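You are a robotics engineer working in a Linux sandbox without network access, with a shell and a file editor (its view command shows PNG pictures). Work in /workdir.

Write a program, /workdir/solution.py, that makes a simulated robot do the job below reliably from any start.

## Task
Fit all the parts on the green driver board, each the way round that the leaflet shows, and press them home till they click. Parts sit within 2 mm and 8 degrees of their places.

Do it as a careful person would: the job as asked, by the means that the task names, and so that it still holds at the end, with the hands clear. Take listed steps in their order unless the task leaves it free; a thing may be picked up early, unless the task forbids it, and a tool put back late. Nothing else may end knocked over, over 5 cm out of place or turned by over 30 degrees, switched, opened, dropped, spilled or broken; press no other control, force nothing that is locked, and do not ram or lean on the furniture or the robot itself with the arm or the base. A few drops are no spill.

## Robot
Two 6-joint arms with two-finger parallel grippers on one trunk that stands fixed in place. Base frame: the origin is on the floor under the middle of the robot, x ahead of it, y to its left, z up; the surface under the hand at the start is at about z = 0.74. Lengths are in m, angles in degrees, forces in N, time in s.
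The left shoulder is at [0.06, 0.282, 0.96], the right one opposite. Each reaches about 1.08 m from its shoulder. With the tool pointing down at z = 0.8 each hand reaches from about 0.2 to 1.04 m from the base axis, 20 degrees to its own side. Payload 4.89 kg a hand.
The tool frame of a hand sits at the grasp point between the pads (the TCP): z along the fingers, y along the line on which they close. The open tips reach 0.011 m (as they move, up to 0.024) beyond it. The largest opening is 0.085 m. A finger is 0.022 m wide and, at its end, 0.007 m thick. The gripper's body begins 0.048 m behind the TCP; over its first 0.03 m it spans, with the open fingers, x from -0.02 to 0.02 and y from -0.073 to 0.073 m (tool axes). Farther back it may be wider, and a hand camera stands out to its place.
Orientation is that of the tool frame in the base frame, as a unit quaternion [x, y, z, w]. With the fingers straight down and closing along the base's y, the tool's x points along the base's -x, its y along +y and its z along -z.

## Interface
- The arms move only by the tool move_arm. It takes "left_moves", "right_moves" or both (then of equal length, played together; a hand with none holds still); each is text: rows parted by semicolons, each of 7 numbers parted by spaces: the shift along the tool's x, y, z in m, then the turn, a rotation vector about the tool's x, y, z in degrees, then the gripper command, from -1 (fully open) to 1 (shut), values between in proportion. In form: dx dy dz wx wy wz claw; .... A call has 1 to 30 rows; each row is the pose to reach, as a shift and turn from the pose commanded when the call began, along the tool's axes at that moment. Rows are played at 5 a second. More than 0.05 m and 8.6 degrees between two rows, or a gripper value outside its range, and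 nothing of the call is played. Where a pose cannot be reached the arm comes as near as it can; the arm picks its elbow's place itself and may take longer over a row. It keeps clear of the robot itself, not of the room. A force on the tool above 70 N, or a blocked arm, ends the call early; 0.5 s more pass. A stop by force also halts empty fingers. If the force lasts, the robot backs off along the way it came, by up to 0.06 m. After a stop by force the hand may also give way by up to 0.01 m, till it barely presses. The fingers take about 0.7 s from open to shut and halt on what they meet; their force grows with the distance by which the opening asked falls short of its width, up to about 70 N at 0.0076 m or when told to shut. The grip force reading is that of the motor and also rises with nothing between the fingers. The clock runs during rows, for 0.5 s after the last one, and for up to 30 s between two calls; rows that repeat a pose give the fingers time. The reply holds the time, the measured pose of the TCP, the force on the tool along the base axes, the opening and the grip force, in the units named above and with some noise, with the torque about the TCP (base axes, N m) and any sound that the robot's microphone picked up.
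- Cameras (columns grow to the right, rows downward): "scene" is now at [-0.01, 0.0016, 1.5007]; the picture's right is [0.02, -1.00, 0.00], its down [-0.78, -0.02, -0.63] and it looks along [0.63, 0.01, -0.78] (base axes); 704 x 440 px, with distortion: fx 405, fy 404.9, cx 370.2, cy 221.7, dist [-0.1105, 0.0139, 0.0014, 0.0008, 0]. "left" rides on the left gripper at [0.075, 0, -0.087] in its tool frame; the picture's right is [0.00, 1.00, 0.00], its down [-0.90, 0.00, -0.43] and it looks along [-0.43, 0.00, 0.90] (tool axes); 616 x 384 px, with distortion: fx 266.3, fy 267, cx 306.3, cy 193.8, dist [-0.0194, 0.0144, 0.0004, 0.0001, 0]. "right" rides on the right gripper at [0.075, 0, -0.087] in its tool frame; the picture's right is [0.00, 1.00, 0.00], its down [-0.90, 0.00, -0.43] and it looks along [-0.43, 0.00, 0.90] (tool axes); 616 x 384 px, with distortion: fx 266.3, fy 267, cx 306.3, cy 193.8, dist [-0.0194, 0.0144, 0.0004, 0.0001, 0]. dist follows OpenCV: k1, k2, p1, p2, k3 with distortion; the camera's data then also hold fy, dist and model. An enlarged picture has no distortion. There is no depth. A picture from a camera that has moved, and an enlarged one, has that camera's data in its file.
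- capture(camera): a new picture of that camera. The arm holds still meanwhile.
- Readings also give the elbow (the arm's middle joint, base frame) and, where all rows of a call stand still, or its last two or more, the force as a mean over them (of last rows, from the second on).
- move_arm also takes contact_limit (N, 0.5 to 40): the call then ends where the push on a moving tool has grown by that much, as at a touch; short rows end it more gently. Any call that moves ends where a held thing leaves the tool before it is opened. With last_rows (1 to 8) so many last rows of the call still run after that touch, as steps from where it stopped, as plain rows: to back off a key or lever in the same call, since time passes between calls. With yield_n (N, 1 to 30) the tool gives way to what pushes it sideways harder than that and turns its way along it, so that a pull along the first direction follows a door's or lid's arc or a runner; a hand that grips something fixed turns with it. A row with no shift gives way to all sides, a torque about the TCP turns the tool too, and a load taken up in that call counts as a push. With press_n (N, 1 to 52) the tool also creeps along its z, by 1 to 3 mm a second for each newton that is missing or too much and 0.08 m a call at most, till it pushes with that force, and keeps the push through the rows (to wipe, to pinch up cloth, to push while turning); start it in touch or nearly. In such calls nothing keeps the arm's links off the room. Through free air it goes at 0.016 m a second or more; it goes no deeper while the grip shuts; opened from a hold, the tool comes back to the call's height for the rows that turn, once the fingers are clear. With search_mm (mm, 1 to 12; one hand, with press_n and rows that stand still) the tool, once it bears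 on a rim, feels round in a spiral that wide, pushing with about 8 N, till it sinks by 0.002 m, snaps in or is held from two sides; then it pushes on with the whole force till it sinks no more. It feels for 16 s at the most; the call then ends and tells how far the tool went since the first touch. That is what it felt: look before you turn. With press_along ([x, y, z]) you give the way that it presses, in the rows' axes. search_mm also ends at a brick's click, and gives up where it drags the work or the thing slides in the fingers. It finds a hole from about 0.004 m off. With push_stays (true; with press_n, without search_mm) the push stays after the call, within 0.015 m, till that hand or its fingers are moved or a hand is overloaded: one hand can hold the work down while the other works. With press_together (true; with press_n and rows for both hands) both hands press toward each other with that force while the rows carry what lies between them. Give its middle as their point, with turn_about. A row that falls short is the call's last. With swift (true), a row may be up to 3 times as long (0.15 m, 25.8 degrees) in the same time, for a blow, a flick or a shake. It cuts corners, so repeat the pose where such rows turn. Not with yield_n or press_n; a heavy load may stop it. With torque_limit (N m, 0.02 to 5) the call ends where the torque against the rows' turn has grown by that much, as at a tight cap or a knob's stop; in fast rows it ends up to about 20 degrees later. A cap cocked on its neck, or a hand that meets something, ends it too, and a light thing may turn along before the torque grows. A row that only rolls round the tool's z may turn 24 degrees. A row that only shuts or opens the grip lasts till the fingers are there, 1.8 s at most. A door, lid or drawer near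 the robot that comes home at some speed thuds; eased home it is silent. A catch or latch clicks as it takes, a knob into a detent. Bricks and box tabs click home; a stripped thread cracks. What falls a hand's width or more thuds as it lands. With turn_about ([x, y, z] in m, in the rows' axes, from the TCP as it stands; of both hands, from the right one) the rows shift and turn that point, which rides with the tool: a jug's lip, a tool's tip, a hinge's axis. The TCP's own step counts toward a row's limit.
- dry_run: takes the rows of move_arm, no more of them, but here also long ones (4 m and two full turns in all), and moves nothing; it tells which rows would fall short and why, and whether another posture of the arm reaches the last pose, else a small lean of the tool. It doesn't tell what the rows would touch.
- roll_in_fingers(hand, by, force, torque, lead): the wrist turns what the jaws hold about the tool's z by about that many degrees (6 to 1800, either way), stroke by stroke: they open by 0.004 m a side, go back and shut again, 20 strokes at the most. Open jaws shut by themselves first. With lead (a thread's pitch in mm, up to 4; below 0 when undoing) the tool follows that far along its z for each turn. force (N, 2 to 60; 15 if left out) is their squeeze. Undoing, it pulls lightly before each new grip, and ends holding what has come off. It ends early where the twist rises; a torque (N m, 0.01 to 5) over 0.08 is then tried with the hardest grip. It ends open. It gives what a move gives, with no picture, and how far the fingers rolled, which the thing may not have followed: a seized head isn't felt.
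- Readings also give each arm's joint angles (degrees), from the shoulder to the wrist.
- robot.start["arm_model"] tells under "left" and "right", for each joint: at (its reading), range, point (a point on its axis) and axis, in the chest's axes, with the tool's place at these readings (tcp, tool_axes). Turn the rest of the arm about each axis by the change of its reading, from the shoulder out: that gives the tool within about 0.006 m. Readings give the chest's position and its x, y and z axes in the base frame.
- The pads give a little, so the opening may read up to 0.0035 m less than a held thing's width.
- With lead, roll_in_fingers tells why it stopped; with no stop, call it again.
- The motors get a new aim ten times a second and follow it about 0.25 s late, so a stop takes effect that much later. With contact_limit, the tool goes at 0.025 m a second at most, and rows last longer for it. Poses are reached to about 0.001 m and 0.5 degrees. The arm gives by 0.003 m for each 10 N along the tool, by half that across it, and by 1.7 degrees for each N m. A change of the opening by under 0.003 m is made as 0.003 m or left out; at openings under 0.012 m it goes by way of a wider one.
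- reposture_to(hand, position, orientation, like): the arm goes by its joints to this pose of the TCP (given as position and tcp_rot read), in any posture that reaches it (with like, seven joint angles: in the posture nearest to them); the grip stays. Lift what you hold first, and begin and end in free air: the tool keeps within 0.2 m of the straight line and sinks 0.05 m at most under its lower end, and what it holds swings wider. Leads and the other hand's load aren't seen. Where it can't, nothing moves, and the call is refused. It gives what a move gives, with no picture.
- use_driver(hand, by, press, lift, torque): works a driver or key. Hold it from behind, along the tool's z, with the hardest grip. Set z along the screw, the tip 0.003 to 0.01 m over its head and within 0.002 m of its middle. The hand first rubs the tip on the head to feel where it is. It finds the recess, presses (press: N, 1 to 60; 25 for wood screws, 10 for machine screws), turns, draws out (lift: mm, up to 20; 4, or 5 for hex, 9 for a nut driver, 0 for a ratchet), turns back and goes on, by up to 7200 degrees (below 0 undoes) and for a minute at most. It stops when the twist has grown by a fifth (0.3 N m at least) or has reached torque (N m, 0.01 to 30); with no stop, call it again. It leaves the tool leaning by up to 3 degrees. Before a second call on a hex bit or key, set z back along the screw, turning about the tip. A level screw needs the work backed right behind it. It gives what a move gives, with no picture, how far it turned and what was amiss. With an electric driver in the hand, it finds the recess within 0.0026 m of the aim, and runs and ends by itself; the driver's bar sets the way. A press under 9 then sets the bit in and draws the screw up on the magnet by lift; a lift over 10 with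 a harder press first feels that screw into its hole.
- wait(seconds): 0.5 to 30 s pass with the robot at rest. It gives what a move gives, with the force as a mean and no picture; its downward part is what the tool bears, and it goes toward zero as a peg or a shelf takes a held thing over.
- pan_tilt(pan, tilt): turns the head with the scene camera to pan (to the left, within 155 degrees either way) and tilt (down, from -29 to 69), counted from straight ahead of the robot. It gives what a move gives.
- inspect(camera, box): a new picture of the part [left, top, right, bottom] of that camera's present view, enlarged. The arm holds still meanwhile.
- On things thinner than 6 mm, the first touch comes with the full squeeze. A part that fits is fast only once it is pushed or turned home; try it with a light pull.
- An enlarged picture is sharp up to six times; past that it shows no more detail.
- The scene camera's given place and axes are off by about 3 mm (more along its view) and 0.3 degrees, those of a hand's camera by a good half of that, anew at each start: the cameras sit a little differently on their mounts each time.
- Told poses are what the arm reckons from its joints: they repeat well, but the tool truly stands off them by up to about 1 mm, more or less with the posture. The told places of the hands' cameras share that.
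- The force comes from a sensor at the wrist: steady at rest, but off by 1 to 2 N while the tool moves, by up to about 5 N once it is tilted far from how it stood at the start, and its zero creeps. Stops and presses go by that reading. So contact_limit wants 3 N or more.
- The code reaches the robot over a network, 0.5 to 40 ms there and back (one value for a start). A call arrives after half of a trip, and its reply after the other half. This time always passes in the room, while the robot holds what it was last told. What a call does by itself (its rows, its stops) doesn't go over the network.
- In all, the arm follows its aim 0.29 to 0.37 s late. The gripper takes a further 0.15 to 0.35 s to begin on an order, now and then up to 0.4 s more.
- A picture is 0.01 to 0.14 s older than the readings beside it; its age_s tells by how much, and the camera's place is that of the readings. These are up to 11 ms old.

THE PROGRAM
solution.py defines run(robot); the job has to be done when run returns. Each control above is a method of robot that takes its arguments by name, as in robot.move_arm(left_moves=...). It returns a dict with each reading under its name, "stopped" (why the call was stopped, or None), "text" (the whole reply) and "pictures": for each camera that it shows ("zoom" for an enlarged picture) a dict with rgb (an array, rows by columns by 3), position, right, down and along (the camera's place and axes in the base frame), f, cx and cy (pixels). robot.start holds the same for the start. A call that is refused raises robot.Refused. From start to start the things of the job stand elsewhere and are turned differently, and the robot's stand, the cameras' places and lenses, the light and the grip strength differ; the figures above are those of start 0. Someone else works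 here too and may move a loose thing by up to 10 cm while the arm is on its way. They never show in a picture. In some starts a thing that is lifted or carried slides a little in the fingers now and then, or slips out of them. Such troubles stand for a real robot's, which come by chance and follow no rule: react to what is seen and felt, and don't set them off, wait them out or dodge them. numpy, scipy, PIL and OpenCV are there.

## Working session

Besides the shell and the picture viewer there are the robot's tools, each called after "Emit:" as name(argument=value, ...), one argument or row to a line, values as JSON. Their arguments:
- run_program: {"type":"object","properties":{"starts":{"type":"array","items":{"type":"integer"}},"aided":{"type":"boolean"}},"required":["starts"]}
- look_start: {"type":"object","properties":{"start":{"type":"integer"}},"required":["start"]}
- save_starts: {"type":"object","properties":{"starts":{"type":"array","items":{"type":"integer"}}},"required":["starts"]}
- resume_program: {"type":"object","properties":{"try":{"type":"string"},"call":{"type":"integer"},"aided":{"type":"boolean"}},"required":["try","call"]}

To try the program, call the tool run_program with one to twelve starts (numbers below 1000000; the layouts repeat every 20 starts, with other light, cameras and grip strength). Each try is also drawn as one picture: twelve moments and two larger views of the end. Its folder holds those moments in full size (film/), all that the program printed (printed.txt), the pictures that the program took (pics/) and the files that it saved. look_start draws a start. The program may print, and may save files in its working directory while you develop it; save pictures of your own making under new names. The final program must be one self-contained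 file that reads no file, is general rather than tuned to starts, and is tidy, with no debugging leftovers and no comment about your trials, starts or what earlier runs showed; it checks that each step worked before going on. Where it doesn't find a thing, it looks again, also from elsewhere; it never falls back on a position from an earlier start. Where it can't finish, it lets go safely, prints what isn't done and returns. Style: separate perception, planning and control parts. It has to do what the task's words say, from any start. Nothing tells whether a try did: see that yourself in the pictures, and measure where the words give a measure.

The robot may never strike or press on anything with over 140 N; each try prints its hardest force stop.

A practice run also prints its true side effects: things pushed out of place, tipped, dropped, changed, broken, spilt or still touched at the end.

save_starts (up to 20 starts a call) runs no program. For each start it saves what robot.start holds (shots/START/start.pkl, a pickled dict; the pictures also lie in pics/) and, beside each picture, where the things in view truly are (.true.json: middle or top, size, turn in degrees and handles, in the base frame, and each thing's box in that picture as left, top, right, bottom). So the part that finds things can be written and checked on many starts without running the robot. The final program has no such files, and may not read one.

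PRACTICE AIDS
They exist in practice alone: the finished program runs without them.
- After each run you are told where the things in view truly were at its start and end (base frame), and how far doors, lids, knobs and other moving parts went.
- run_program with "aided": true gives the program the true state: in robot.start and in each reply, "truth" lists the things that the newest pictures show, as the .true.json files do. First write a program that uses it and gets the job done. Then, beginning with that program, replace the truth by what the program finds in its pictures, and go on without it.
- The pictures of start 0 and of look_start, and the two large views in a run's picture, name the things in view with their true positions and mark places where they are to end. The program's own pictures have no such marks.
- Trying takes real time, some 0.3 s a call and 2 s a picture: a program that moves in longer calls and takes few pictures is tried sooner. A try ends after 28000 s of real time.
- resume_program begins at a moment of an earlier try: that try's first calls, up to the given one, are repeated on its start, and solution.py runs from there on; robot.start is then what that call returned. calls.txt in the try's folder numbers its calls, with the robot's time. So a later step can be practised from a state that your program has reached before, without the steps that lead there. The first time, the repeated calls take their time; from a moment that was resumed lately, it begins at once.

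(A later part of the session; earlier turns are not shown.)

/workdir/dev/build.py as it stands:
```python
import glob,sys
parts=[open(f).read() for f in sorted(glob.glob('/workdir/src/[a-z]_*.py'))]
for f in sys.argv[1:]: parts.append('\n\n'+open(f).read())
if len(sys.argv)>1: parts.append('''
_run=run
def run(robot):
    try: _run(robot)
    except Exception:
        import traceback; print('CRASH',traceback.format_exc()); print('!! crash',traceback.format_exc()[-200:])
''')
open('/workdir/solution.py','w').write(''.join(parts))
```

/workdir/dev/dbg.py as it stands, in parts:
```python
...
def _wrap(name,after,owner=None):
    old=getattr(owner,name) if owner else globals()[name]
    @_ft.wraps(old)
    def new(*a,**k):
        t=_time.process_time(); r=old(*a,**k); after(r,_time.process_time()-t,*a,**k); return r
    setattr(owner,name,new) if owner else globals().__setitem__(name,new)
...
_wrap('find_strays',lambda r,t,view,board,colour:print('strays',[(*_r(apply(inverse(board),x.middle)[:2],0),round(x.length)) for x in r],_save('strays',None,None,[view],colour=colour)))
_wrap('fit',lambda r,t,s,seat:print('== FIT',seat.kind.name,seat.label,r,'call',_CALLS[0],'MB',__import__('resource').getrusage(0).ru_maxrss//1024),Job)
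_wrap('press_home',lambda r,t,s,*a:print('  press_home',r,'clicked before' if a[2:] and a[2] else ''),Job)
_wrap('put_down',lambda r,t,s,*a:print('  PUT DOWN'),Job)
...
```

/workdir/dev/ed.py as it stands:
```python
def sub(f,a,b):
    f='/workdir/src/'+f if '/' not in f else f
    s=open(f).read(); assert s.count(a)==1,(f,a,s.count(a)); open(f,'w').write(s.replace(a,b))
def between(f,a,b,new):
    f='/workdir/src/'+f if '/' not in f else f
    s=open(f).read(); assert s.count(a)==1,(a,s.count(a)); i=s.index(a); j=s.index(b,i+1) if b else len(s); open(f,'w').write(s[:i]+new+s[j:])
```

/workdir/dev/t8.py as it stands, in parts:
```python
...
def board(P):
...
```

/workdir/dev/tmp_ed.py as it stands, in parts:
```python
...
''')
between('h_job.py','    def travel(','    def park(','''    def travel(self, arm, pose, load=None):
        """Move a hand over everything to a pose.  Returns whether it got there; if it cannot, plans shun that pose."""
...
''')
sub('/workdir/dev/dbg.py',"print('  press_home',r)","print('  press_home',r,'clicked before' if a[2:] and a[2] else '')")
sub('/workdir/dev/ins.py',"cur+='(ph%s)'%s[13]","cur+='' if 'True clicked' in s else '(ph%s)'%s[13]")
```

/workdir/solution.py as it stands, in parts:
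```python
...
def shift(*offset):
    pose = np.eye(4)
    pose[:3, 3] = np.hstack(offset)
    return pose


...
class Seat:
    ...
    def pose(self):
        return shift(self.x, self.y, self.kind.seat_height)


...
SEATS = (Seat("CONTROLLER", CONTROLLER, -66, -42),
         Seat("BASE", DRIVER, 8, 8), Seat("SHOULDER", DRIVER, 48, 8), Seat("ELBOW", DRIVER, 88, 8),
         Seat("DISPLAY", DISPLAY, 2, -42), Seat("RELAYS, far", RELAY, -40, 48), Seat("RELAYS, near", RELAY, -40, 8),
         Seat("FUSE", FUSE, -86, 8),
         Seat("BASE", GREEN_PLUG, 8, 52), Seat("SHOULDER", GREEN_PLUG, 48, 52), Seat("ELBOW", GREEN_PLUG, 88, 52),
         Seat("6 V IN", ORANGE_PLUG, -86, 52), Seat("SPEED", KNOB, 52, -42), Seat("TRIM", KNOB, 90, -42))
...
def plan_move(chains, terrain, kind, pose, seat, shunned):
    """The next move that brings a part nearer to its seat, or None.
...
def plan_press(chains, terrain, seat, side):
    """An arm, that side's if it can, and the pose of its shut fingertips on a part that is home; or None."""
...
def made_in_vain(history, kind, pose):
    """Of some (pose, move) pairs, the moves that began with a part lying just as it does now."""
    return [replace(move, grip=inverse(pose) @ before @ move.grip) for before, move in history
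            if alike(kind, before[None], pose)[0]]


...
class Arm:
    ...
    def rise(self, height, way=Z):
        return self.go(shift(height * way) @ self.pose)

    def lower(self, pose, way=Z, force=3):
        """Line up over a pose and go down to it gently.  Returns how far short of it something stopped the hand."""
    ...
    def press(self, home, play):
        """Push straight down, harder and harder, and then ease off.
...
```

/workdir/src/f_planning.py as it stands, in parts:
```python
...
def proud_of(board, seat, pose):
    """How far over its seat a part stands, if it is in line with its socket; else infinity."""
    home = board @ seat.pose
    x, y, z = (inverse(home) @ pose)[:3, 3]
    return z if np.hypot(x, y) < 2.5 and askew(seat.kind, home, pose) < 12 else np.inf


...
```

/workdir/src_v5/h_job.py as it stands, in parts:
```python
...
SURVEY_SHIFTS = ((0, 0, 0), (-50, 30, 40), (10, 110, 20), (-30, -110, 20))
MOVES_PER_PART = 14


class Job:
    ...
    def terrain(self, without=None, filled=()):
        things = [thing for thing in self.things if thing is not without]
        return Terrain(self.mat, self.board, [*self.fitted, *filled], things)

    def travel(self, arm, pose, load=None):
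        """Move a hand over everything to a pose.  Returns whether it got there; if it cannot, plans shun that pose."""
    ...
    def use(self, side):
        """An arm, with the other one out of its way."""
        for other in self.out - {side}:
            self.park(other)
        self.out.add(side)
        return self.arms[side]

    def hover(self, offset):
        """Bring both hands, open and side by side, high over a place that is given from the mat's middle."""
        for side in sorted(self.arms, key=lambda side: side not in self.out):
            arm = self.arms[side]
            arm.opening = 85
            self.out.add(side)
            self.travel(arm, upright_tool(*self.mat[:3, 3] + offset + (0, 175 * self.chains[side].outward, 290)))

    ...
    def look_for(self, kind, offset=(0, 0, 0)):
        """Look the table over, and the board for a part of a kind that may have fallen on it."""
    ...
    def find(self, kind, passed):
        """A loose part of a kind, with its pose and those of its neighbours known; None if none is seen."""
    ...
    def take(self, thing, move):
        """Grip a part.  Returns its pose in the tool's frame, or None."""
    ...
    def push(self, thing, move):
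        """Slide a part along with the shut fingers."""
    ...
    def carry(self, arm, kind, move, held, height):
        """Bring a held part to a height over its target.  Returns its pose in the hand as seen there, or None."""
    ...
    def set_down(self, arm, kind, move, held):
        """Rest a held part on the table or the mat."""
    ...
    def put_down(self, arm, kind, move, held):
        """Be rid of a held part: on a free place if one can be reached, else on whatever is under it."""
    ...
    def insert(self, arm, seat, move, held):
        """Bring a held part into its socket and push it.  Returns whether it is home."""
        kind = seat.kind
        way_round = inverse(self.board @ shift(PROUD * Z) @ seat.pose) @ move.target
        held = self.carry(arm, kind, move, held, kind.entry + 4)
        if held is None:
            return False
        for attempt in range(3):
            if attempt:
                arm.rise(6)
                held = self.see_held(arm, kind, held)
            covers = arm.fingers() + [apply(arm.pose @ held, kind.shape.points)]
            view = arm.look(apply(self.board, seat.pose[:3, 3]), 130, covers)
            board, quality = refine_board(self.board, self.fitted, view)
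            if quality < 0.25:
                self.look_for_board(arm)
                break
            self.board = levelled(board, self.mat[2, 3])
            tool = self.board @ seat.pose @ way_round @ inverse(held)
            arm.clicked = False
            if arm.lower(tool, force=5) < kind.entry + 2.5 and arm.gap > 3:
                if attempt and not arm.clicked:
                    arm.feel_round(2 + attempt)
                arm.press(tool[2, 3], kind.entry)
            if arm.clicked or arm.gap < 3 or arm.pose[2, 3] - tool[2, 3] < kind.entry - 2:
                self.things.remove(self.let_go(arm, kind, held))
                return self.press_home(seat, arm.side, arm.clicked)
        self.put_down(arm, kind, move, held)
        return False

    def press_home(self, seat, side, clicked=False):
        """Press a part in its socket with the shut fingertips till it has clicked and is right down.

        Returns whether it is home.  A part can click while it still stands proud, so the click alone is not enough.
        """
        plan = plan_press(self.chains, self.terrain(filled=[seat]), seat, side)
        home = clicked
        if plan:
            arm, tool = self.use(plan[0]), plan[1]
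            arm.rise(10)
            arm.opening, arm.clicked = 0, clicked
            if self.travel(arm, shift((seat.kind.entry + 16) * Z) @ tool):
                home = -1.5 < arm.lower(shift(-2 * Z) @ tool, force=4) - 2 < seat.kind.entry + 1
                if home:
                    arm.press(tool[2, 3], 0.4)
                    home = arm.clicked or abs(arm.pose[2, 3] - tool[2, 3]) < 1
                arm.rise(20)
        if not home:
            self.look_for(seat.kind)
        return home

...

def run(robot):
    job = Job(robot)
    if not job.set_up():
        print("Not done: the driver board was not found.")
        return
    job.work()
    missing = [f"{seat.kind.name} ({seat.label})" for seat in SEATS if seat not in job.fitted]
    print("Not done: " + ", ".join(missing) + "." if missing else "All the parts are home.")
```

```bash
cd /workdir; cat > /tmp/e2.py <<'E'
import sys; sys.path.insert(0,'/workdir/dev')
from ed import *
sub('h_job.py','MOVES_PER_PART = 14\n','MOVES_PER_PART = 14\nRIGHT_DOWN = 2  # a part that is seen this near its seat after a full press is home\n')
sub('h_job.py','''                return self.press_home(seat, arm.side, arm.clicked)
        self.put_down(arm, kind, move, held)
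        return False
''','''                if not self.press_home(seat, arm.side, arm.clicked):
                    self.look_for(kind)
                return
        self.put_down(arm, kind, move, held)
''')
sub('h_job.py','''        """Bring a held part into its socket and push it.  Returns whether it is home."""''','''        """Bring a held part into its socket and push it home; failing that, put it down."""''')
sub('h_job.py','''        held = self.carry(arm, kind, move, held, kind.entry + 4)
        if held is None:
            return False
''','''        held = self.carry(arm, kind, move, held, kind.entry + 4)
        if held is None:
            return
''')
between('h_job.py','    def press_home(self','def run(robot)','''    def press_home(self, seat, side, clicked=False, seen_down=False):
        """Press a part in its socket with the shut fingertips till it has clicked and is right down.

        Returns whether it is home, and notes it if so.  A part can click while it still stands proud, so the click
        alone is enough only where the fingertips cannot get to it.
        """
        plan = plan_press(self.chains, self.terrain(filled=[seat]), seat, side)
        home = clicked
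        if plan:
            arm, tool = self.use(plan[0]), plan[1]
            arm.rise(10)
            arm.opening, arm.clicked = 0, clicked
            if self.travel(arm, shift((seat.kind.entry + 16) * Z) @ tool):
                home = -3 < arm.lower(shift(-4 * Z) @ tool, force=4) - 4 < seat.kind.entry + 1
                if home:
                    arm.press(tool[2, 3], 0.4)
                    home = arm.clicked or arm.pose[2, 3] - tool[2, 3] < 1
                arm.rise(20)
        if home or seen_down:
            self.fitted.append(seat)
        return seat in self.fitted

    def press_in_place(self, thing, pressed):
        """Press a part that is found in a socket, unless that has failed before.  Returns whether it was pressed.

        A part that is right down must never be gripped, for a pull on it would lift the board.
        """
        for seat in SEATS:
            proud = proud_of(self.board, seat, thing.pose) if seat.kind is thing.kind else np.inf
            if proud < (RIGHT_DOWN if seat in pressed else seat.kind.entry + 1.5):
                pressed.append(seat)
                self.things.remove(thing)
                if not self.press_home(seat, min(self.out), seen_down=proud < RIGHT_DOWN):
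                    self.look_for(seat.kind)
                return True
        return False

    def fit(self, seat):
        """Fit a part at a seat, by as many moves as it takes."""
        kind, history, passed, pressed = seat.kind, [], [], []
        for chain in self.chains.values():
            chain.barred.clear()
        for _ in range(MOVES_PER_PART):
            if seat in self.fitted or (thing := self.find(kind, passed)) is None:
                return
            if self.press_in_place(thing, pressed):
                continue
            shunned = made_in_vain(history, kind, thing.pose)
            move = plan_move(self.chains, self.terrain(thing), kind, thing.pose, seat, shunned)
            if move is None:
                passed.append(thing)
                continue
            history.append((thing.pose, move))
            if move.width == 0:
                self.push(thing, move)
            elif (held := self.take(thing, move)) is None:
                continue
            elif move.seats:
                self.insert(self.arms[move.side], seat, move, held)
            else:
                self.set_down(self.arms[move.side], kind, move, held)

    def work(self):
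        """Fit the parts in the leaflet's order, and go back to any that failed."""
        for seat in SEATS:
            self.fit(seat)
        for seat in SEATS:
            if seat not in self.fitted:
                self.things = []
                self.look_for(seat.kind)
                self.fit(seat)
        self.hover((30, 0, 40))


''')
sub('/workdir/dev/dbg.py',"seat.label,r,'call'","seat.label,seat in s.fitted,'call'")
sub('/workdir/dev/dbg.py',"_wrap('press_home',lambda r,t,s,*a:","_wrap('press_home',lambda r,t,s,*a,**k:")
E
cd dev && python /tmp/e2.py && python build.py dbg.py; cd ..; python -m pyflakes solution.py 2>&1 | head; grep -n "fitted" src/*.py | grep -v h_job
```

```text
python3.13: No module named pyflakes
src/a_geometry.py:5:shows it, and z up from the table.  A part's frame is parallel to it when the part is fitted,
src/c_models.py:150:def board_shape(fitted, around=()):
src/c_models.py:152:    parts = [solid.moved(seat.pose) for seat in fitted for solid in seat.kind.solids
src/e_scene.py:89:def find_board(views, fitted=()):
src/e_scene.py:91:    shape = board_shape(fitted)
src/e_scene.py:110:def refine_board(board, fitted, view):
src/e_scene.py:112:    shape = board_shape(fitted)
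src/f_planning.py:87:    def __init__(self, mat, board, fitted, things):
src/f_planning.py:89:        outlines = [apply(board, solid.corners) for solid in board_shape(fitted, [BASE_PLATE]).solids]
```

```bash
cd /workdir; cat src/f_planning.py
```

```text
# ======================================================================================
# Planning
# ======================================================================================

class Chain:
    """An arm's geometry: a turret, two links in an upright plane and an offset wrist."""

    def __init__(self, start, side):
        model = start["arm_model"][side]
        points = np.array(model["point"]) * 1000 + np.array(start["chest position"]) * 1000
        axes = np.array(model["axis"])
        tcp = np.array(model["tcp"]) * 1000 + np.array(start["chest position"]) * 1000

        def across(a, b):
            return np.linalg.norm(np.cross(points[b] - points[a], axes[1]))

        self.base = points[0]
        self.outward = np.sign(self.base[1])
        self.upper_arm, self.forearm = across(1, 3), across(3, 4)
        self.offset = (points[6] - points[0]) @ axes[1]
        self.tool_length = (points[5] - tcp) @ -np.array(model["tool_axes"][2])
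        self.wrist_link = abs((points[6] - points[5]) @ axes[5])
        self.roll_limit = model["range"][6][1] - 6
        self.barred = []  # tool poses that the arm has failed to get to

    def wrist(self, places, directions):
        """For tools at places, pointing in directions: the wrist, the plane's normal and the wrist link's way."""
        wrist = places - self.tool_length * directions
        flat = wrist[..., :2] - self.base[:2]
        distance = np.maximum(np.linalg.norm(flat, axis=-1), abs(self.offset) + 1)
        heading = np.arctan2(flat[..., 1], flat[..., 0]) - np.arcsin(self.offset / distance)
        normal = np.stack([-np.sin(heading), np.cos(heading), 0 * heading], axis=-1)
        link = np.cross(directions, normal)
        return wrist, normal, link / np.linalg.norm(link, axis=-1, keepdims=True)

    def roll(self, poses):
        _, _, link = self.wrist(poses[..., :3, 3], poses[..., :3, 2])
        return np.degrees(np.arctan2((poses[..., :3, 1] * link).sum(-1), -(poses[..., :3, 0] * link).sum(-1)))

    def tool(self, place, direction, roll):
        _, _, link = self.wrist(place, direction)
        return frame(-link, np.cross(link, direction), direction, place) @ turn(Z, roll)

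    def survey(self, poses):
        """For each tool pose: how much reach is left (negative if out of bounds), and the wrist's joints."""
        wrist, normal, link = self.wrist(poses[:, :3, 3], poses[:, :3, 2])
        joint = wrist - self.wrist_link * link
        forearm_end = joint - self.offset * normal
        stretch = np.linalg.norm(forearm_end - self.base, axis=1)
        spare = np.minimum(self.upper_arm + self.forearm - 8 - stretch, stretch - 230)
        allowed = (np.abs(self.roll(poses)) < self.roll_limit) & (np.abs((poses[:, :3, 2] * normal).sum(1)) < 0.93)
        allowed &= (np.minimum(wrist[:, 1] * self.outward, poses[:, 1, 3] * self.outward) > -280) & (wrist[:, 0] > 260)
        allowed &= np.linalg.norm(wrist[:, :2] - self.base[:2] * (1, -1), axis=1) > 310  # from the other arm's turret
        for pose in self.barred:
            off = np.abs(poses - pose)
            allowed &= (off[:, :3, 3].max(1) > 45) | (off[:, :3, :3].max((1, 2)) > 0.3)
        return np.where(allowed, spare, -1), np.stack([wrist, joint, forearm_end], axis=1)


def surface_points(solid, spacing):
    low, high = solid.bounds
    grid = np.array(np.meshgrid(*[np.linspace(a, b, int(np.ceil((b - a) / spacing)) + 1) for a, b in zip(low, high)]))
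    grid = grid.reshape(3, -1).T
    return grid[(np.isclose(grid, low) | np.isclose(grid, high)).any(1)]


TIGHT, SNUG, ROOMY, WIDE, ARM = range(5)
SIDE_MARGINS = (1.2, 3.5, 6, 12, 75)
TOP_MARGINS = np.array([0.4, 0.4, 2, 3, 85])


@cache
def hand_points(gap):
    """Points on the hand, and for each the margin that it needs."""
    pads, plates, links = np.array(finger_solids(gap)).reshape(3, 2)
    groups = ((pads, 3, TIGHT), (plates, 5, SNUG), (links, 8, ROOMY), (HAND_SOLIDS, 16, WIDE))
    points = [(surface_points(solid, spacing), margin) for solids, spacing, margin in groups for solid in solids]
    return np.vstack([p for p, _ in points]), np.hstack([np.full(len(p), margin) for p, margin in points])


class Terrain:
    """Height maps of all that stands on the table, each widened by a margin."""
    CORNER, SIZE = np.array([0, -900]), np.array([1400, 1800])

    def __init__(self, mat, board, fitted, things):
        self.mat, self.board, self.table = mat, board, mat[2, 3]
        outlines = [apply(board, solid.corners) for solid in board_shape(fitted, [BASE_PLATE]).solids]
        outlines += [apply(mat, solid.corners) for solid in (MAT, *STANDS, *KEEP_OUT)]
        for thing in things:
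            if thing.posed:
                outlines += [apply(thing.pose, solid.corners) for solid in thing.kind.solids]
            else:
                outlines.append(np.vstack([thing.outline + (x, y, 15) for x in (-3, 3) for y in (-3, 3)]))
        self.maps = np.full((len(SIDE_MARGINS), *self.SIZE), self.table, np.float32)
        for points in sorted(outlines, key=lambda points: points[:, 2].max()):
            hull = cv2.convexHull(np.round((points[:, :2] - self.CORNER)[:, ::-1] * 8).astype(np.int32))
            for heights, margin in zip(self.maps, SIDE_MARGINS):
                cv2.fillConvexPoly(heights, hull, points[:, 2].max(), shift=3)
                cv2.polylines(heights, [hull], True, points[:, 2].max(), round(2 * margin - 0.5), shift=3)

    def height(self, points, margins):
        cells = np.clip(np.rint(points[..., :2] - self.CORNER).astype(np.int32), 0, self.SIZE - 1)
        return self.maps[margins, cells[..., 0], cells[..., 1]]

    def room(self, points, margins):
        """For each set of points, the least height that any has to spare."""
        return (points[..., 2] - self.height(points, margins) - TOP_MARGINS[margins]).min(-1)


def placed(poses, points):
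    """The points as each of the poses puts them."""
    return points @ poses[:, :3, :3].transpose(0, 2, 1) + poses[:, None, :3, 3]


def pose_costs(chain, terrain, poses, gap):
    """What speaks against each tool pose; infinite where it is out of reach or touches something."""
    spare, joints = chain.survey(poses)
    costs = np.where((spare > 0) & (terrain.room(joints, ARM) > 0), ramp(spare, 40, 0), np.inf)
    live = np.flatnonzero(costs < np.inf)
    points, margins = hand_points(round(gap))
    for first in range(0, len(live), 200):
        chosen = live[first:first + 200]
        world = placed(poses[chosen], points)
        fingers, body = margins <= SNUG, margins > SNUG
        room = terrain.room(world[:, body], margins[body])
        touches = (terrain.room(world[:, fingers], margins[fingers]) < 0) | (room < 0)
        cramped = terrain.room(world[:, fingers], margins[fingers] + 1) < -1.7
        costs[chosen] += np.where(touches, np.inf, 0.6 * cramped + 0.6 * ramp(room, 15, 0))
    return costs


FINGER_PLAY = 6   # how much wider than a part the fingers open for it
PROUD = 2         # the fingers need room at a seat only till the part is this near home
LEAST_BITE = 3    # the pads ride over a face that they overlap by less


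def overlap(a, b, axes):
    """For each set of points in a, how far it has to move along any of the axes to be clear of the points b."""
    a, b = a @ axes.T, b @ axes.T
    return np.minimum(a.max(1) - b.min(0), b.max(0) - a.min(1)).min(1)


@dataclass
class Grips:
    """Tool poses, in a part's frame, that close on it at one width, with their costs."""
    width: float
    poses: np.ndarray
    costs: np.ndarray
    exact: bool = True  # the pads meet flat faces, so that the part keeps its pose in them


@cache
def grips_of(kind):
    """All grips on a kind's holds."""
    grips = []
    pad = np.array([(x, 0, z) for x in (-11, 11) for z in (-38, 0)])
    offsets = np.array([(x, 0, z) for x in range(-10, 11, 2) for z in np.append(np.arange(0.5, 7, 0.5), range(7, 17))])
    for hold in kind.holds:
        height = hold.top - hold.bottom
        face = np.array([(x * hold.half_length, 0, z * height / 2) for x in np.linspace(-1, 1, 9) for z in np.linspace(-1, 1, 7)])
        area = 2 * hold.half_length * height
        tip = tip_reach(hold.width)
        centre = shift(*hold.middle, hold.bottom + height / 2) @ turn(Z, hold.heading) @ frame(Y, X, -Z)
        poses, costs = [], []
        for lean in range(-175, 181, 5):
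            swing = turn(Y, lean)
            points = apply(inverse(swing), 0.87 * face) - offsets[:, None]
            touching = np.hypot(np.maximum(np.abs(points[..., 0]) - 7, 0), np.maximum(points[..., 2] + 4, 0)) < 4
            cover = touching.mean(1) * area / min(area, 120)
            lever = np.linalg.norm(touching @ face, axis=1) / np.maximum(touching.sum(1), 1)
            bite = overlap(apply(swing, pad + offsets[:, None]), face, np.array([X, Z, swing[:3, 0], swing[:3, 2]]))
            tools = centre @ swing @ np.array([shift(offset - tip * Z) for offset in offsets])
            keep = (cover > 0.25) & (bite > LEAST_BITE) & (placed(tools, pad + tip * Z)[..., 2].min(1) > hold.lowest)
            cost = 3 * ramp(cover, 1, 0) ** 2 + 2 * ramp(bite, 6, 2) ** 2 + 0.09 * lever
            cost += 0.03 * np.abs(offsets[:, 0]) + 0.02 * offsets[:, 2] + (hold.cost or 0.3 * (hold is not kind.holds[0]))
            poses += [tools[keep], tools[keep] @ turn(Z, 180)]
            costs += [cost[keep]] * 2
        grips.append(Grips(hold.width, np.vstack(poses), np.hstack(costs)))
    return grips


def pinches_of(kind, pose):
    """Grips from above that close on a lying part at any heading.  They only serve to move it into the open."""
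    points = apply(pose, kind.shape.points)
    low, high = points[:, 2].min(), points[:, 2].max()
    pinches = []
    for heading in range(0, 180, 15):
        level = shift(apply(pose, kind.shape.middle)[:2], 0) @ turn(Z, heading)
        span = apply(inverse(level), points)[:, 1]
        width = np.ptp(span) + 1
        top = min(points[np.abs(span - end) < 1, 2].max() for end in (span.min(), span.max()))
        tools, costs = [], []
        for height, along, lean in itertools.product(np.arange(low + 0.6, top - LEAST_BITE), (-5, 0, 5), (-25, 0, 25)):
            lowest = level @ shift(along, span.min() + width / 2, height) @ turn(Y, 180 + lean)
            tools += [lowest @ shift(7 * np.sign(lean), 0, -tip_reach(width) - 4 * np.sin(np.radians(abs(lean))))
                      @ turn(Z, flip) for flip in (0, 180)]
            costs += [2 * ramp(top - height, 7, 2) ** 2 + ramp(height, low, high) + abs(along) / 10 + width / 20] * 2
        if tools:
            pinches.append(Grips(width, inverse(pose) @ np.array(tools), np.array(costs), exact=False))
    return pinches


@cache
def tip_points(gap):
    """A few points on the fingertips, for a first sifting of grips."""
    tip = tip_reach(gap)
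    return np.array([(x, side * (gap / 2 + y), tip - z) for side in (-1, 1) for y in (0, 6.6)
                     for x, z in ((-11, 0), (-4, 0), (4, 0), (11, 0), (-11, 7), (11, 7), (-11, 14), (11, 14))])


def lean_of(tools):
    return np.degrees(np.arccos(np.clip(-tools[..., 2, 2], -1, 1)))


def tips_clear(terrain, tools, width):
    """Which tool poses are not too flat and have room for the fingertips, open or shut."""
    clear = lean_of(tools) < 66
    for gap in (round(width), round(width) + FINGER_PLAY):
        clear[clear] = terrain.room(placed(tools[clear], tip_points(gap)), TIGHT) > 0
    return clear


@dataclass
class Move:
    """Take a part with one arm, or push it if the width is 0, and bring it to a target pose."""
    side: str
    width: float
    exact: bool
    grip: np.ndarray
    target: np.ndarray
    cost: float
    seats: bool = False


def best_move(chains, terrain, pose, all_grips, goals, shunned, max_lean=66):
    """The cheapest way to bring a part to one of the goals, or None.  Grips like the shunned moves' cost more.

    Each goal is (cost, target poses); its targets differ only in ways that leave the fingertips
    the same room, so the first of them stands for all in sifting the grips.
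    """
    best = None
    for grips in all_grips:
        gap = grips.width + FINGER_PLAY
        takeable = tips_clear(terrain, pose @ grips.poses, grips.width)
        poses, grip_costs = grips.poses[takeable], grips.costs[takeable].copy()
        for move in shunned:
            grip_costs += 0.5 * (move.width == grips.width) + (np.abs(poses - move.grip)[:, :3, :3].max((1, 2)) < 0.2)
        for goal_cost, targets in (goal for goal in goals if len(goal[1])):
            tools = targets[0] @ poses
            chosen = np.flatnonzero(tips_clear(terrain, tools, grips.width) & (lean_of(tools) <= max_lean))
            costs = goal_cost + grip_costs[chosen] + sum((lean_of(end @ poses[chosen]) / 70) ** 2 for end in (pose, targets[0]))
            _, ways = np.unique(np.round(poses[chosen, :3, :3].reshape(-1, 9), 2), axis=0, return_inverse=True)
            few = [i for way in np.unique(ways) for i in sorted(np.flatnonzero(ways == way), key=costs.__getitem__)[:4]]
            chosen, costs = poses[chosen[few]], costs[few]
            for side, chain in chains.items():
                totals = costs + pose_costs(chain, terrain, pose @ chosen, gap)
                totals += 0.4 * ramp(-chain.outward * pose[1, 3], -100, 300)
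                for i in np.argsort(totals)[:16]:
                    if totals[i] >= (best.cost if best else np.inf):
                        break
                    tools = targets @ chosen[i]
                    effort = np.linalg.norm(targets[:, :2, 3] - pose[:2, 3], axis=1) / 1000
                    effort += np.abs(chain.roll(tools) - chain.roll(pose @ chosen[i])) / 1000
                    ends = totals[i] + effort + pose_costs(chain, terrain, tools, gap)
                    if ends.min() < (best.cost if best else np.inf):
                        best = Move(side, grips.width, grips.exact, chosen[i], targets[ends.argmin()], ends.min())
    return best


def free_places(terrain, rows=(-215, -265), height=0):
    """Places with nothing near them and room for a hand; unless told otherwise, on the bare table before the mat."""
    places = apply(terrain.mat, [(x, y, height) for y in rows for x in range(-280, 281, 70)])
    places = places[places[:, 0] > 370]
    rings = np.array([(r * np.cos(a), r * np.sin(a), 0) for r in (0, 0.53, 1) for a in np.arange(12) * np.pi / 6])
    near, round_about = (terrain.height(places[:, None] + radius * rings, WIDE).max(1) for radius in (38, 100))
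    return places[(near < terrain.table + height + 1) & (round_about < terrain.table + 70)]


def rests(kind, up, places, headings=range(0, 360, 30)):
    """Poses in which a part rests on each of the places with one of its directions up."""
    attitudes = [turn(Z, heading) @ align(up, Z) for heading in headings]
    lowest = kind.shape.undersides(attitudes[0])[:, 2].min()
    return np.reshape([shift(place[:2] - apply(attitude, kind.shape.middle)[:2], place[2] - lowest) @ attitude
                       for place in places for attitude in attitudes], (-1, 4, 4))


def side_ups(kind):
    """The directions that can be up while a part lies on a side."""
    ups = [apply(same, unit(side)) for side in kind.sides for same in kind.symmetries[:1 if kind is KNOB else None]]
    return np.unique(np.round(ups, 3), axis=0)


def at_rest(kind, pose):
    """The pose in which a part that is let go comes to stand, or to lie on its back or a side."""
    up = min([Z, unit(kind.back), *side_ups(kind)], key=lambda up: angle_between(up, pose[2, :3]))
    points = kind.shape.undersides(pose)
    low = points[:, 2].min()
    flat = about(points[points[:, 2] < low + 0.5].mean(0), align(pose[:3, :3] @ up, Z)) @ pose
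    return shift(0, 0, low - kind.shape.undersides(flat)[:, 2].min()) @ flat


def overhanging_rests(kind, up, side, terrain):
    """Poses in which a part lies on the mat with one of its sides out over the front edge."""
    half = abs((kind.shape.high - kind.shape.middle) @ side)
    places = free_places(terrain, [MAT.bounds[0, 1] + max(half - 9, 0.35 * half, 3.5)], MAT_TOP)
    (x, y, _), (to_x, to_y) = apply(align(up, Z), side), -terrain.mat[:2, 1]
    return rests(kind, up, places, [np.degrees(np.arctan2(to_y, to_x) - np.arctan2(y, x))])


def pushes_of(chains, terrain, kind, pose):
    """Moves that slide a lying part a little way with the shut fingers, the cheapest first."""
    points = kind.shape.undersides(pose)
    middle = apply(pose, kind.shape.middle)
    middle[2] = max(points[:, 2].min(), floor_at(terrain.mat, middle) + 0.2)
    moves = []
    for heading in range(0, 360, 30):
        ahead = shift(middle) @ turn(Z, heading)
        rear = apply(inverse(ahead), points)[:, 0].min()
        tools = np.array([ahead @ shift(rear - 14, 0, 0.6 + 11 * np.sin(np.radians(abs(lean)))) @ turn(Z, roll)
                          @ turn(Y, 180 + lean) @ shift(0, 0, -tip_reach(0))
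                          for roll in range(0, 360, 90) for lean in (-30, -15, 0, 15, 30)])
        grips = [Grips(0, inverse(pose) @ tools, np.zeros(len(tools)), exact=False)]
        for distance in (40, 70, 140, 240):
            way = np.array([shift(step * ahead[:3, 0]) @ pose for step in range(10, distance + 1, 5)])
            if terrain.room(placed(way, kind.shape.corners), TIGHT).min() > -2.5:
                moves.append(best_move(chains, terrain, pose, grips, [(distance / 100, way[-1:])], ()))
    return sorted(filter(None, moves), key=lambda move: move.cost)


def alike(kind, poses, pose):
    """Which of some poses of a part are much the same as another."""
    near = np.linalg.norm(placed(poses - pose, kind.shape.middle[None])[:, 0], axis=1) < 12
    return near & np.any([np.abs(poses @ same - pose)[:, :3, :3].max((1, 2)) < 0.25 for same in kind.symmetries], axis=0)


def near_misses(kind, pose):
    """Poses that a part which has been put down at a pose may turn out to have."""
    middle = apply(pose, kind.shape.middle)
    return [shift(way * np.array([2.5, 2.5, -0.25])) @ about(middle, turn(Z, 3 * way)) @ pose for way in (1, -1)]


def plan_move(chains, terrain, kind, pose, seat, shunned):
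    """The next move that brings a part nearer to its seat, or None.

    A part goes straight to its seat if it can.  Else it is stood up on the table, or laid on a side from
    which it can be stood up; a part on its back may go to the mat's edge first, for a deeper grip.
    Failing all that, it is lifted or pushed into the open.
    """
    places, up, grips = free_places(terrain), pose[2, :3], grips_of(kind)
    ways_round = kind.symmetries[::3 if kind is KNOB else 1]
    seated = [(0, (terrain.board @ shift(PROUD * Z) @ seat.pose @ same)[None]) for same in ways_round]
    standing = [(min(np.hypot(x, y) / 12, 1), rests(kind, apply(turn(X, x) @ turn(Y, y), Z), places))
                for x, y in kind.spare_lean]
    lying = [(fall / 30, rests(kind, apply(turn(np.cross(Z, side), fall), side), places))
             for side in side_ups(kind) for fall in kind.spare_fall]

    def via(start, all_grips, goals, shun, goes_on):
        """The cheapest move to a goal from which the part can go on, if possible even when it lands a little off."""
        goals = [(cost, poses[~alike(kind, poses, start)]) for cost, poses in goals]
        doubtful = None
        for _ in range(12):
            move = best_move(chains, terrain, start, all_grips, goals, shun)
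            if move is None:
                break
            end = at_rest(kind, move.target)
            if goes_on(end):
                if start is not pose or all(map(goes_on, near_misses(kind, end))):
                    return move
                doubtful = doubtful or move
            goals = [(cost, poses[np.abs(poses - move.target)[:, :3, :3].max((1, 2)) > 0.1]) for cost, poses in goals]
        return doubtful

    def to_seat(start, shun=()):
        move = best_move(chains, terrain, start, grips, seated, shun, 2 if kind.spare_lean else 35)
        return move and replace(move, seats=True)

    def advance(start, shun=()):
        return to_seat(start, shun) or via(start, grips, standing, shun, to_seat)

    def onward(start, shun=()):
        return advance(start, shun) or via(start, grips, lying, shun, advance)

    def cost_from(start):
        move = onward(start)
        return move.cost if move else np.inf

    def lift_out(start, shun=()):
        any_grips, in_the_open = grips + pinches_of(kind, start), [(0, rests(kind, start[2, :3], places))]
        return via(start, any_grips, in_the_open, shun, onward) or best_move(
            chains, terrain, start, any_grips, in_the_open, shun)

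    def push_out():
        pushes = pushes_of(chains, terrain, kind, pose)
        useful = (push for push in pushes if onward(push.target) or lift_out(push.target))
        return next(useful, pushes[len(shunned) % len(pushes)] if pushes else None)

    move = onward(pose, shunned)
    at_edge = abs(apply(inverse(terrain.mat) @ pose, kind.shape.middle)[1] - MAT.bounds[0, 1]) < 18
    if up[2] < -0.8 and (move is None or (move.cost > 4 and not at_edge)):
        overhanging = [(0, overhanging_rests(kind, up, side, terrain)) for side in (X, -X, Y, -Y)]
        to_beat = cost_from(pose) - 0.4
        move = via(pose, grips, overhanging, shunned, lambda start: cost_from(start) < to_beat) or move
    return move or lift_out(pose, shunned) or push_out()


def plan_put_down(chains, terrain, kind, move, tool, held):
    """A move that puts a held part on the table as it is, or None."""
    pose = tool @ held
    grips = [Grips(move.width, inverse(held)[None], np.zeros(1), exact=False)]
    goals = [(0, rests(kind, pose[2, :3], free_places(terrain)))]
    return best_move({move.side: chains[move.side]}, terrain, pose, grips, goals, ())


def plan_press(chains, terrain, seat, side):
    """An arm, that side's if it can, and the pose of its shut fingertips on a part that is home; or None."""
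    crown = terrain.board @ seat.pose @ shift(seat.kind.crown)
    tools = np.array([crown @ turn(Z, heading) @ frame(-X, Y, -Z) @ shift(0, 0, -tip_reach(0)) for heading in range(0, 360, 90)])
    options = [(cost + abs(chain.roll(tool)) / 500 + 2 * (name != side), name, tool) for name, chain in chains.items()
               for cost, tool in zip(pose_costs(chain, terrain, shift(0.7 * Z) @ tools, 0), tools)]
    cost, side, tool = min(options, key=lambda option: option[0])
    return (side, tool) if cost < np.inf else None


def askew(kind, pose, other):
    """The angle between two poses of a part, short of the turns that leave it the same."""
    return min(np.linalg.norm(turn_between(pose @ same, other)) for same in kind.symmetries)


def proud_of(board, seat, pose):
    """How far over its seat a part stands, if it is in line with its socket; else infinity."""
    home = board @ seat.pose
    x, y, z = (inverse(home) @ pose)[:3, 3]
    return z if np.hypot(x, y) < 2.5 and askew(seat.kind, home, pose) < 12 else np.inf


def made_in_vain(history, kind, pose):
    """Of some (pose, move) pairs, the moves that began with a part lying just as it does now."""
    return [replace(move, grip=inverse(pose) @ before @ move.grip) for before, move in history
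            if alike(kind, before[None], pose)[0]]


def way_out(tool):
    """The steepest direction in which the pads slide along what they are round."""
    return unit(Z - tool[2, 1] * tool[:3, 1])


PART_HEIGHT = 29  # a part that has been put down unseen stands no higher over the table
VIEWING_GAP = 50


def straight(start, end, step=45, swing=8):
    """Poses along the straight way between two poses."""
    count = max(np.linalg.norm(end[:3, 3] - start[:3, 3]) / step, np.linalg.norm(turn_between(start, end)) / swing)
    count = max(1, int(np.ceil(count)))
    return [blend(start, end, (i + 1) / count) for i in range(count)]


def route(chain, terrain, start, end, gap, load=None):
    """Poses that lead from one tool pose to another, as low as the terrain allows."""
    shares = np.linspace(0, 1, 61)[:, None]
    places = start[:3, 3] + shares * (end[:3, 3] - start[:3, 3])
    directions = start[:3, 2] + shares * (end[:3, 2] - start[:3, 2])
    rolls = chain.roll(start) + shares[:, 0] * (chain.roll(end) - chain.roll(start))
    poses = np.array([chain.tool(place, unit(way), roll) for place, way, roll in zip(places, directions, rolls)])
    points, _ = hand_points(round(gap))
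    points = points[::3] if load is None else np.vstack([points[::3], load])
    world = placed(poses, points)
    room = np.min([terrain.room(world, WIDE), terrain.room(chain.survey(poses)[1], ARM),
                   world[..., 2].min(1) - terrain.table - PART_HEIGHT], axis=0)
    needed = poses[:, 2, 3] + 6 - room
    poses[:, 2, 3] = np.maximum(poses[:, 2, 3], needed.max())
    rows = straight(start, poses[0]) if poses[0, 2, 3] > start[2, 3] + 1 else []
    rows += rows[-1:]
    last = poses[0]
    for pose, following in zip(poses[1:], poses[2:]):
        if np.linalg.norm(following[:3, 3] - last[:3, 3]) > 46 or np.linalg.norm(turn_between(last, following)) > 8.3:
            rows += straight(last, pose, 48, 8.4)
            last = pose
    rows += straight(last, poses[-1], 48, 8.4)
    if poses[-1, 2, 3] > end[2, 3] + 1:
        rows += [poses[-1]] + straight(poses[-1], end)
    return rows + [end]


def viewpoints(chains, mounts, terrain, point):
    """An arm and two tool poses, a quarter turn apart, from which its camera has a clear view of a point."""
    options = []
    for (side, chain), height, lean in itertools.product(chains.items(), (75, 110, 160), (0, 15, 30)):
        outward = shift(point) @ turn(np.cross(point - chain.base, Z), lean)
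        tools = np.array([outward @ turn(Z, heading) @ frame(-X, Y, -Z, (-10, 0, height)) for heading in range(0, 360, 15)])
        cameras = (tools @ mounts[side])[:, :3, 3]
        sight = point + 4 * Z + (cameras - point)[:, None] * np.linspace(0.1, 0.9, 20)[:, None]
        costs = pose_costs(chain, terrain, tools, VIEWING_GAP) + 2 * (terrain.room(sight, ROOMY) < 0)
        rolls = chain.roll(tools)
        costs += np.abs(rolls) / 400 + height / 100 + lean / 15 + 0.4 * ramp(-chain.outward * point[1], -100, 300)
        options += [(costs[i] + costs[i - 6], side, tools[i], tools[i - 6]) for i in range(24)
                    if abs(rolls[i] - rolls[i - 6]) < 180]
    cost, side, *tools = min(options, key=lambda option: option[0])
    return (side, tools) if cost < np.inf else None
```

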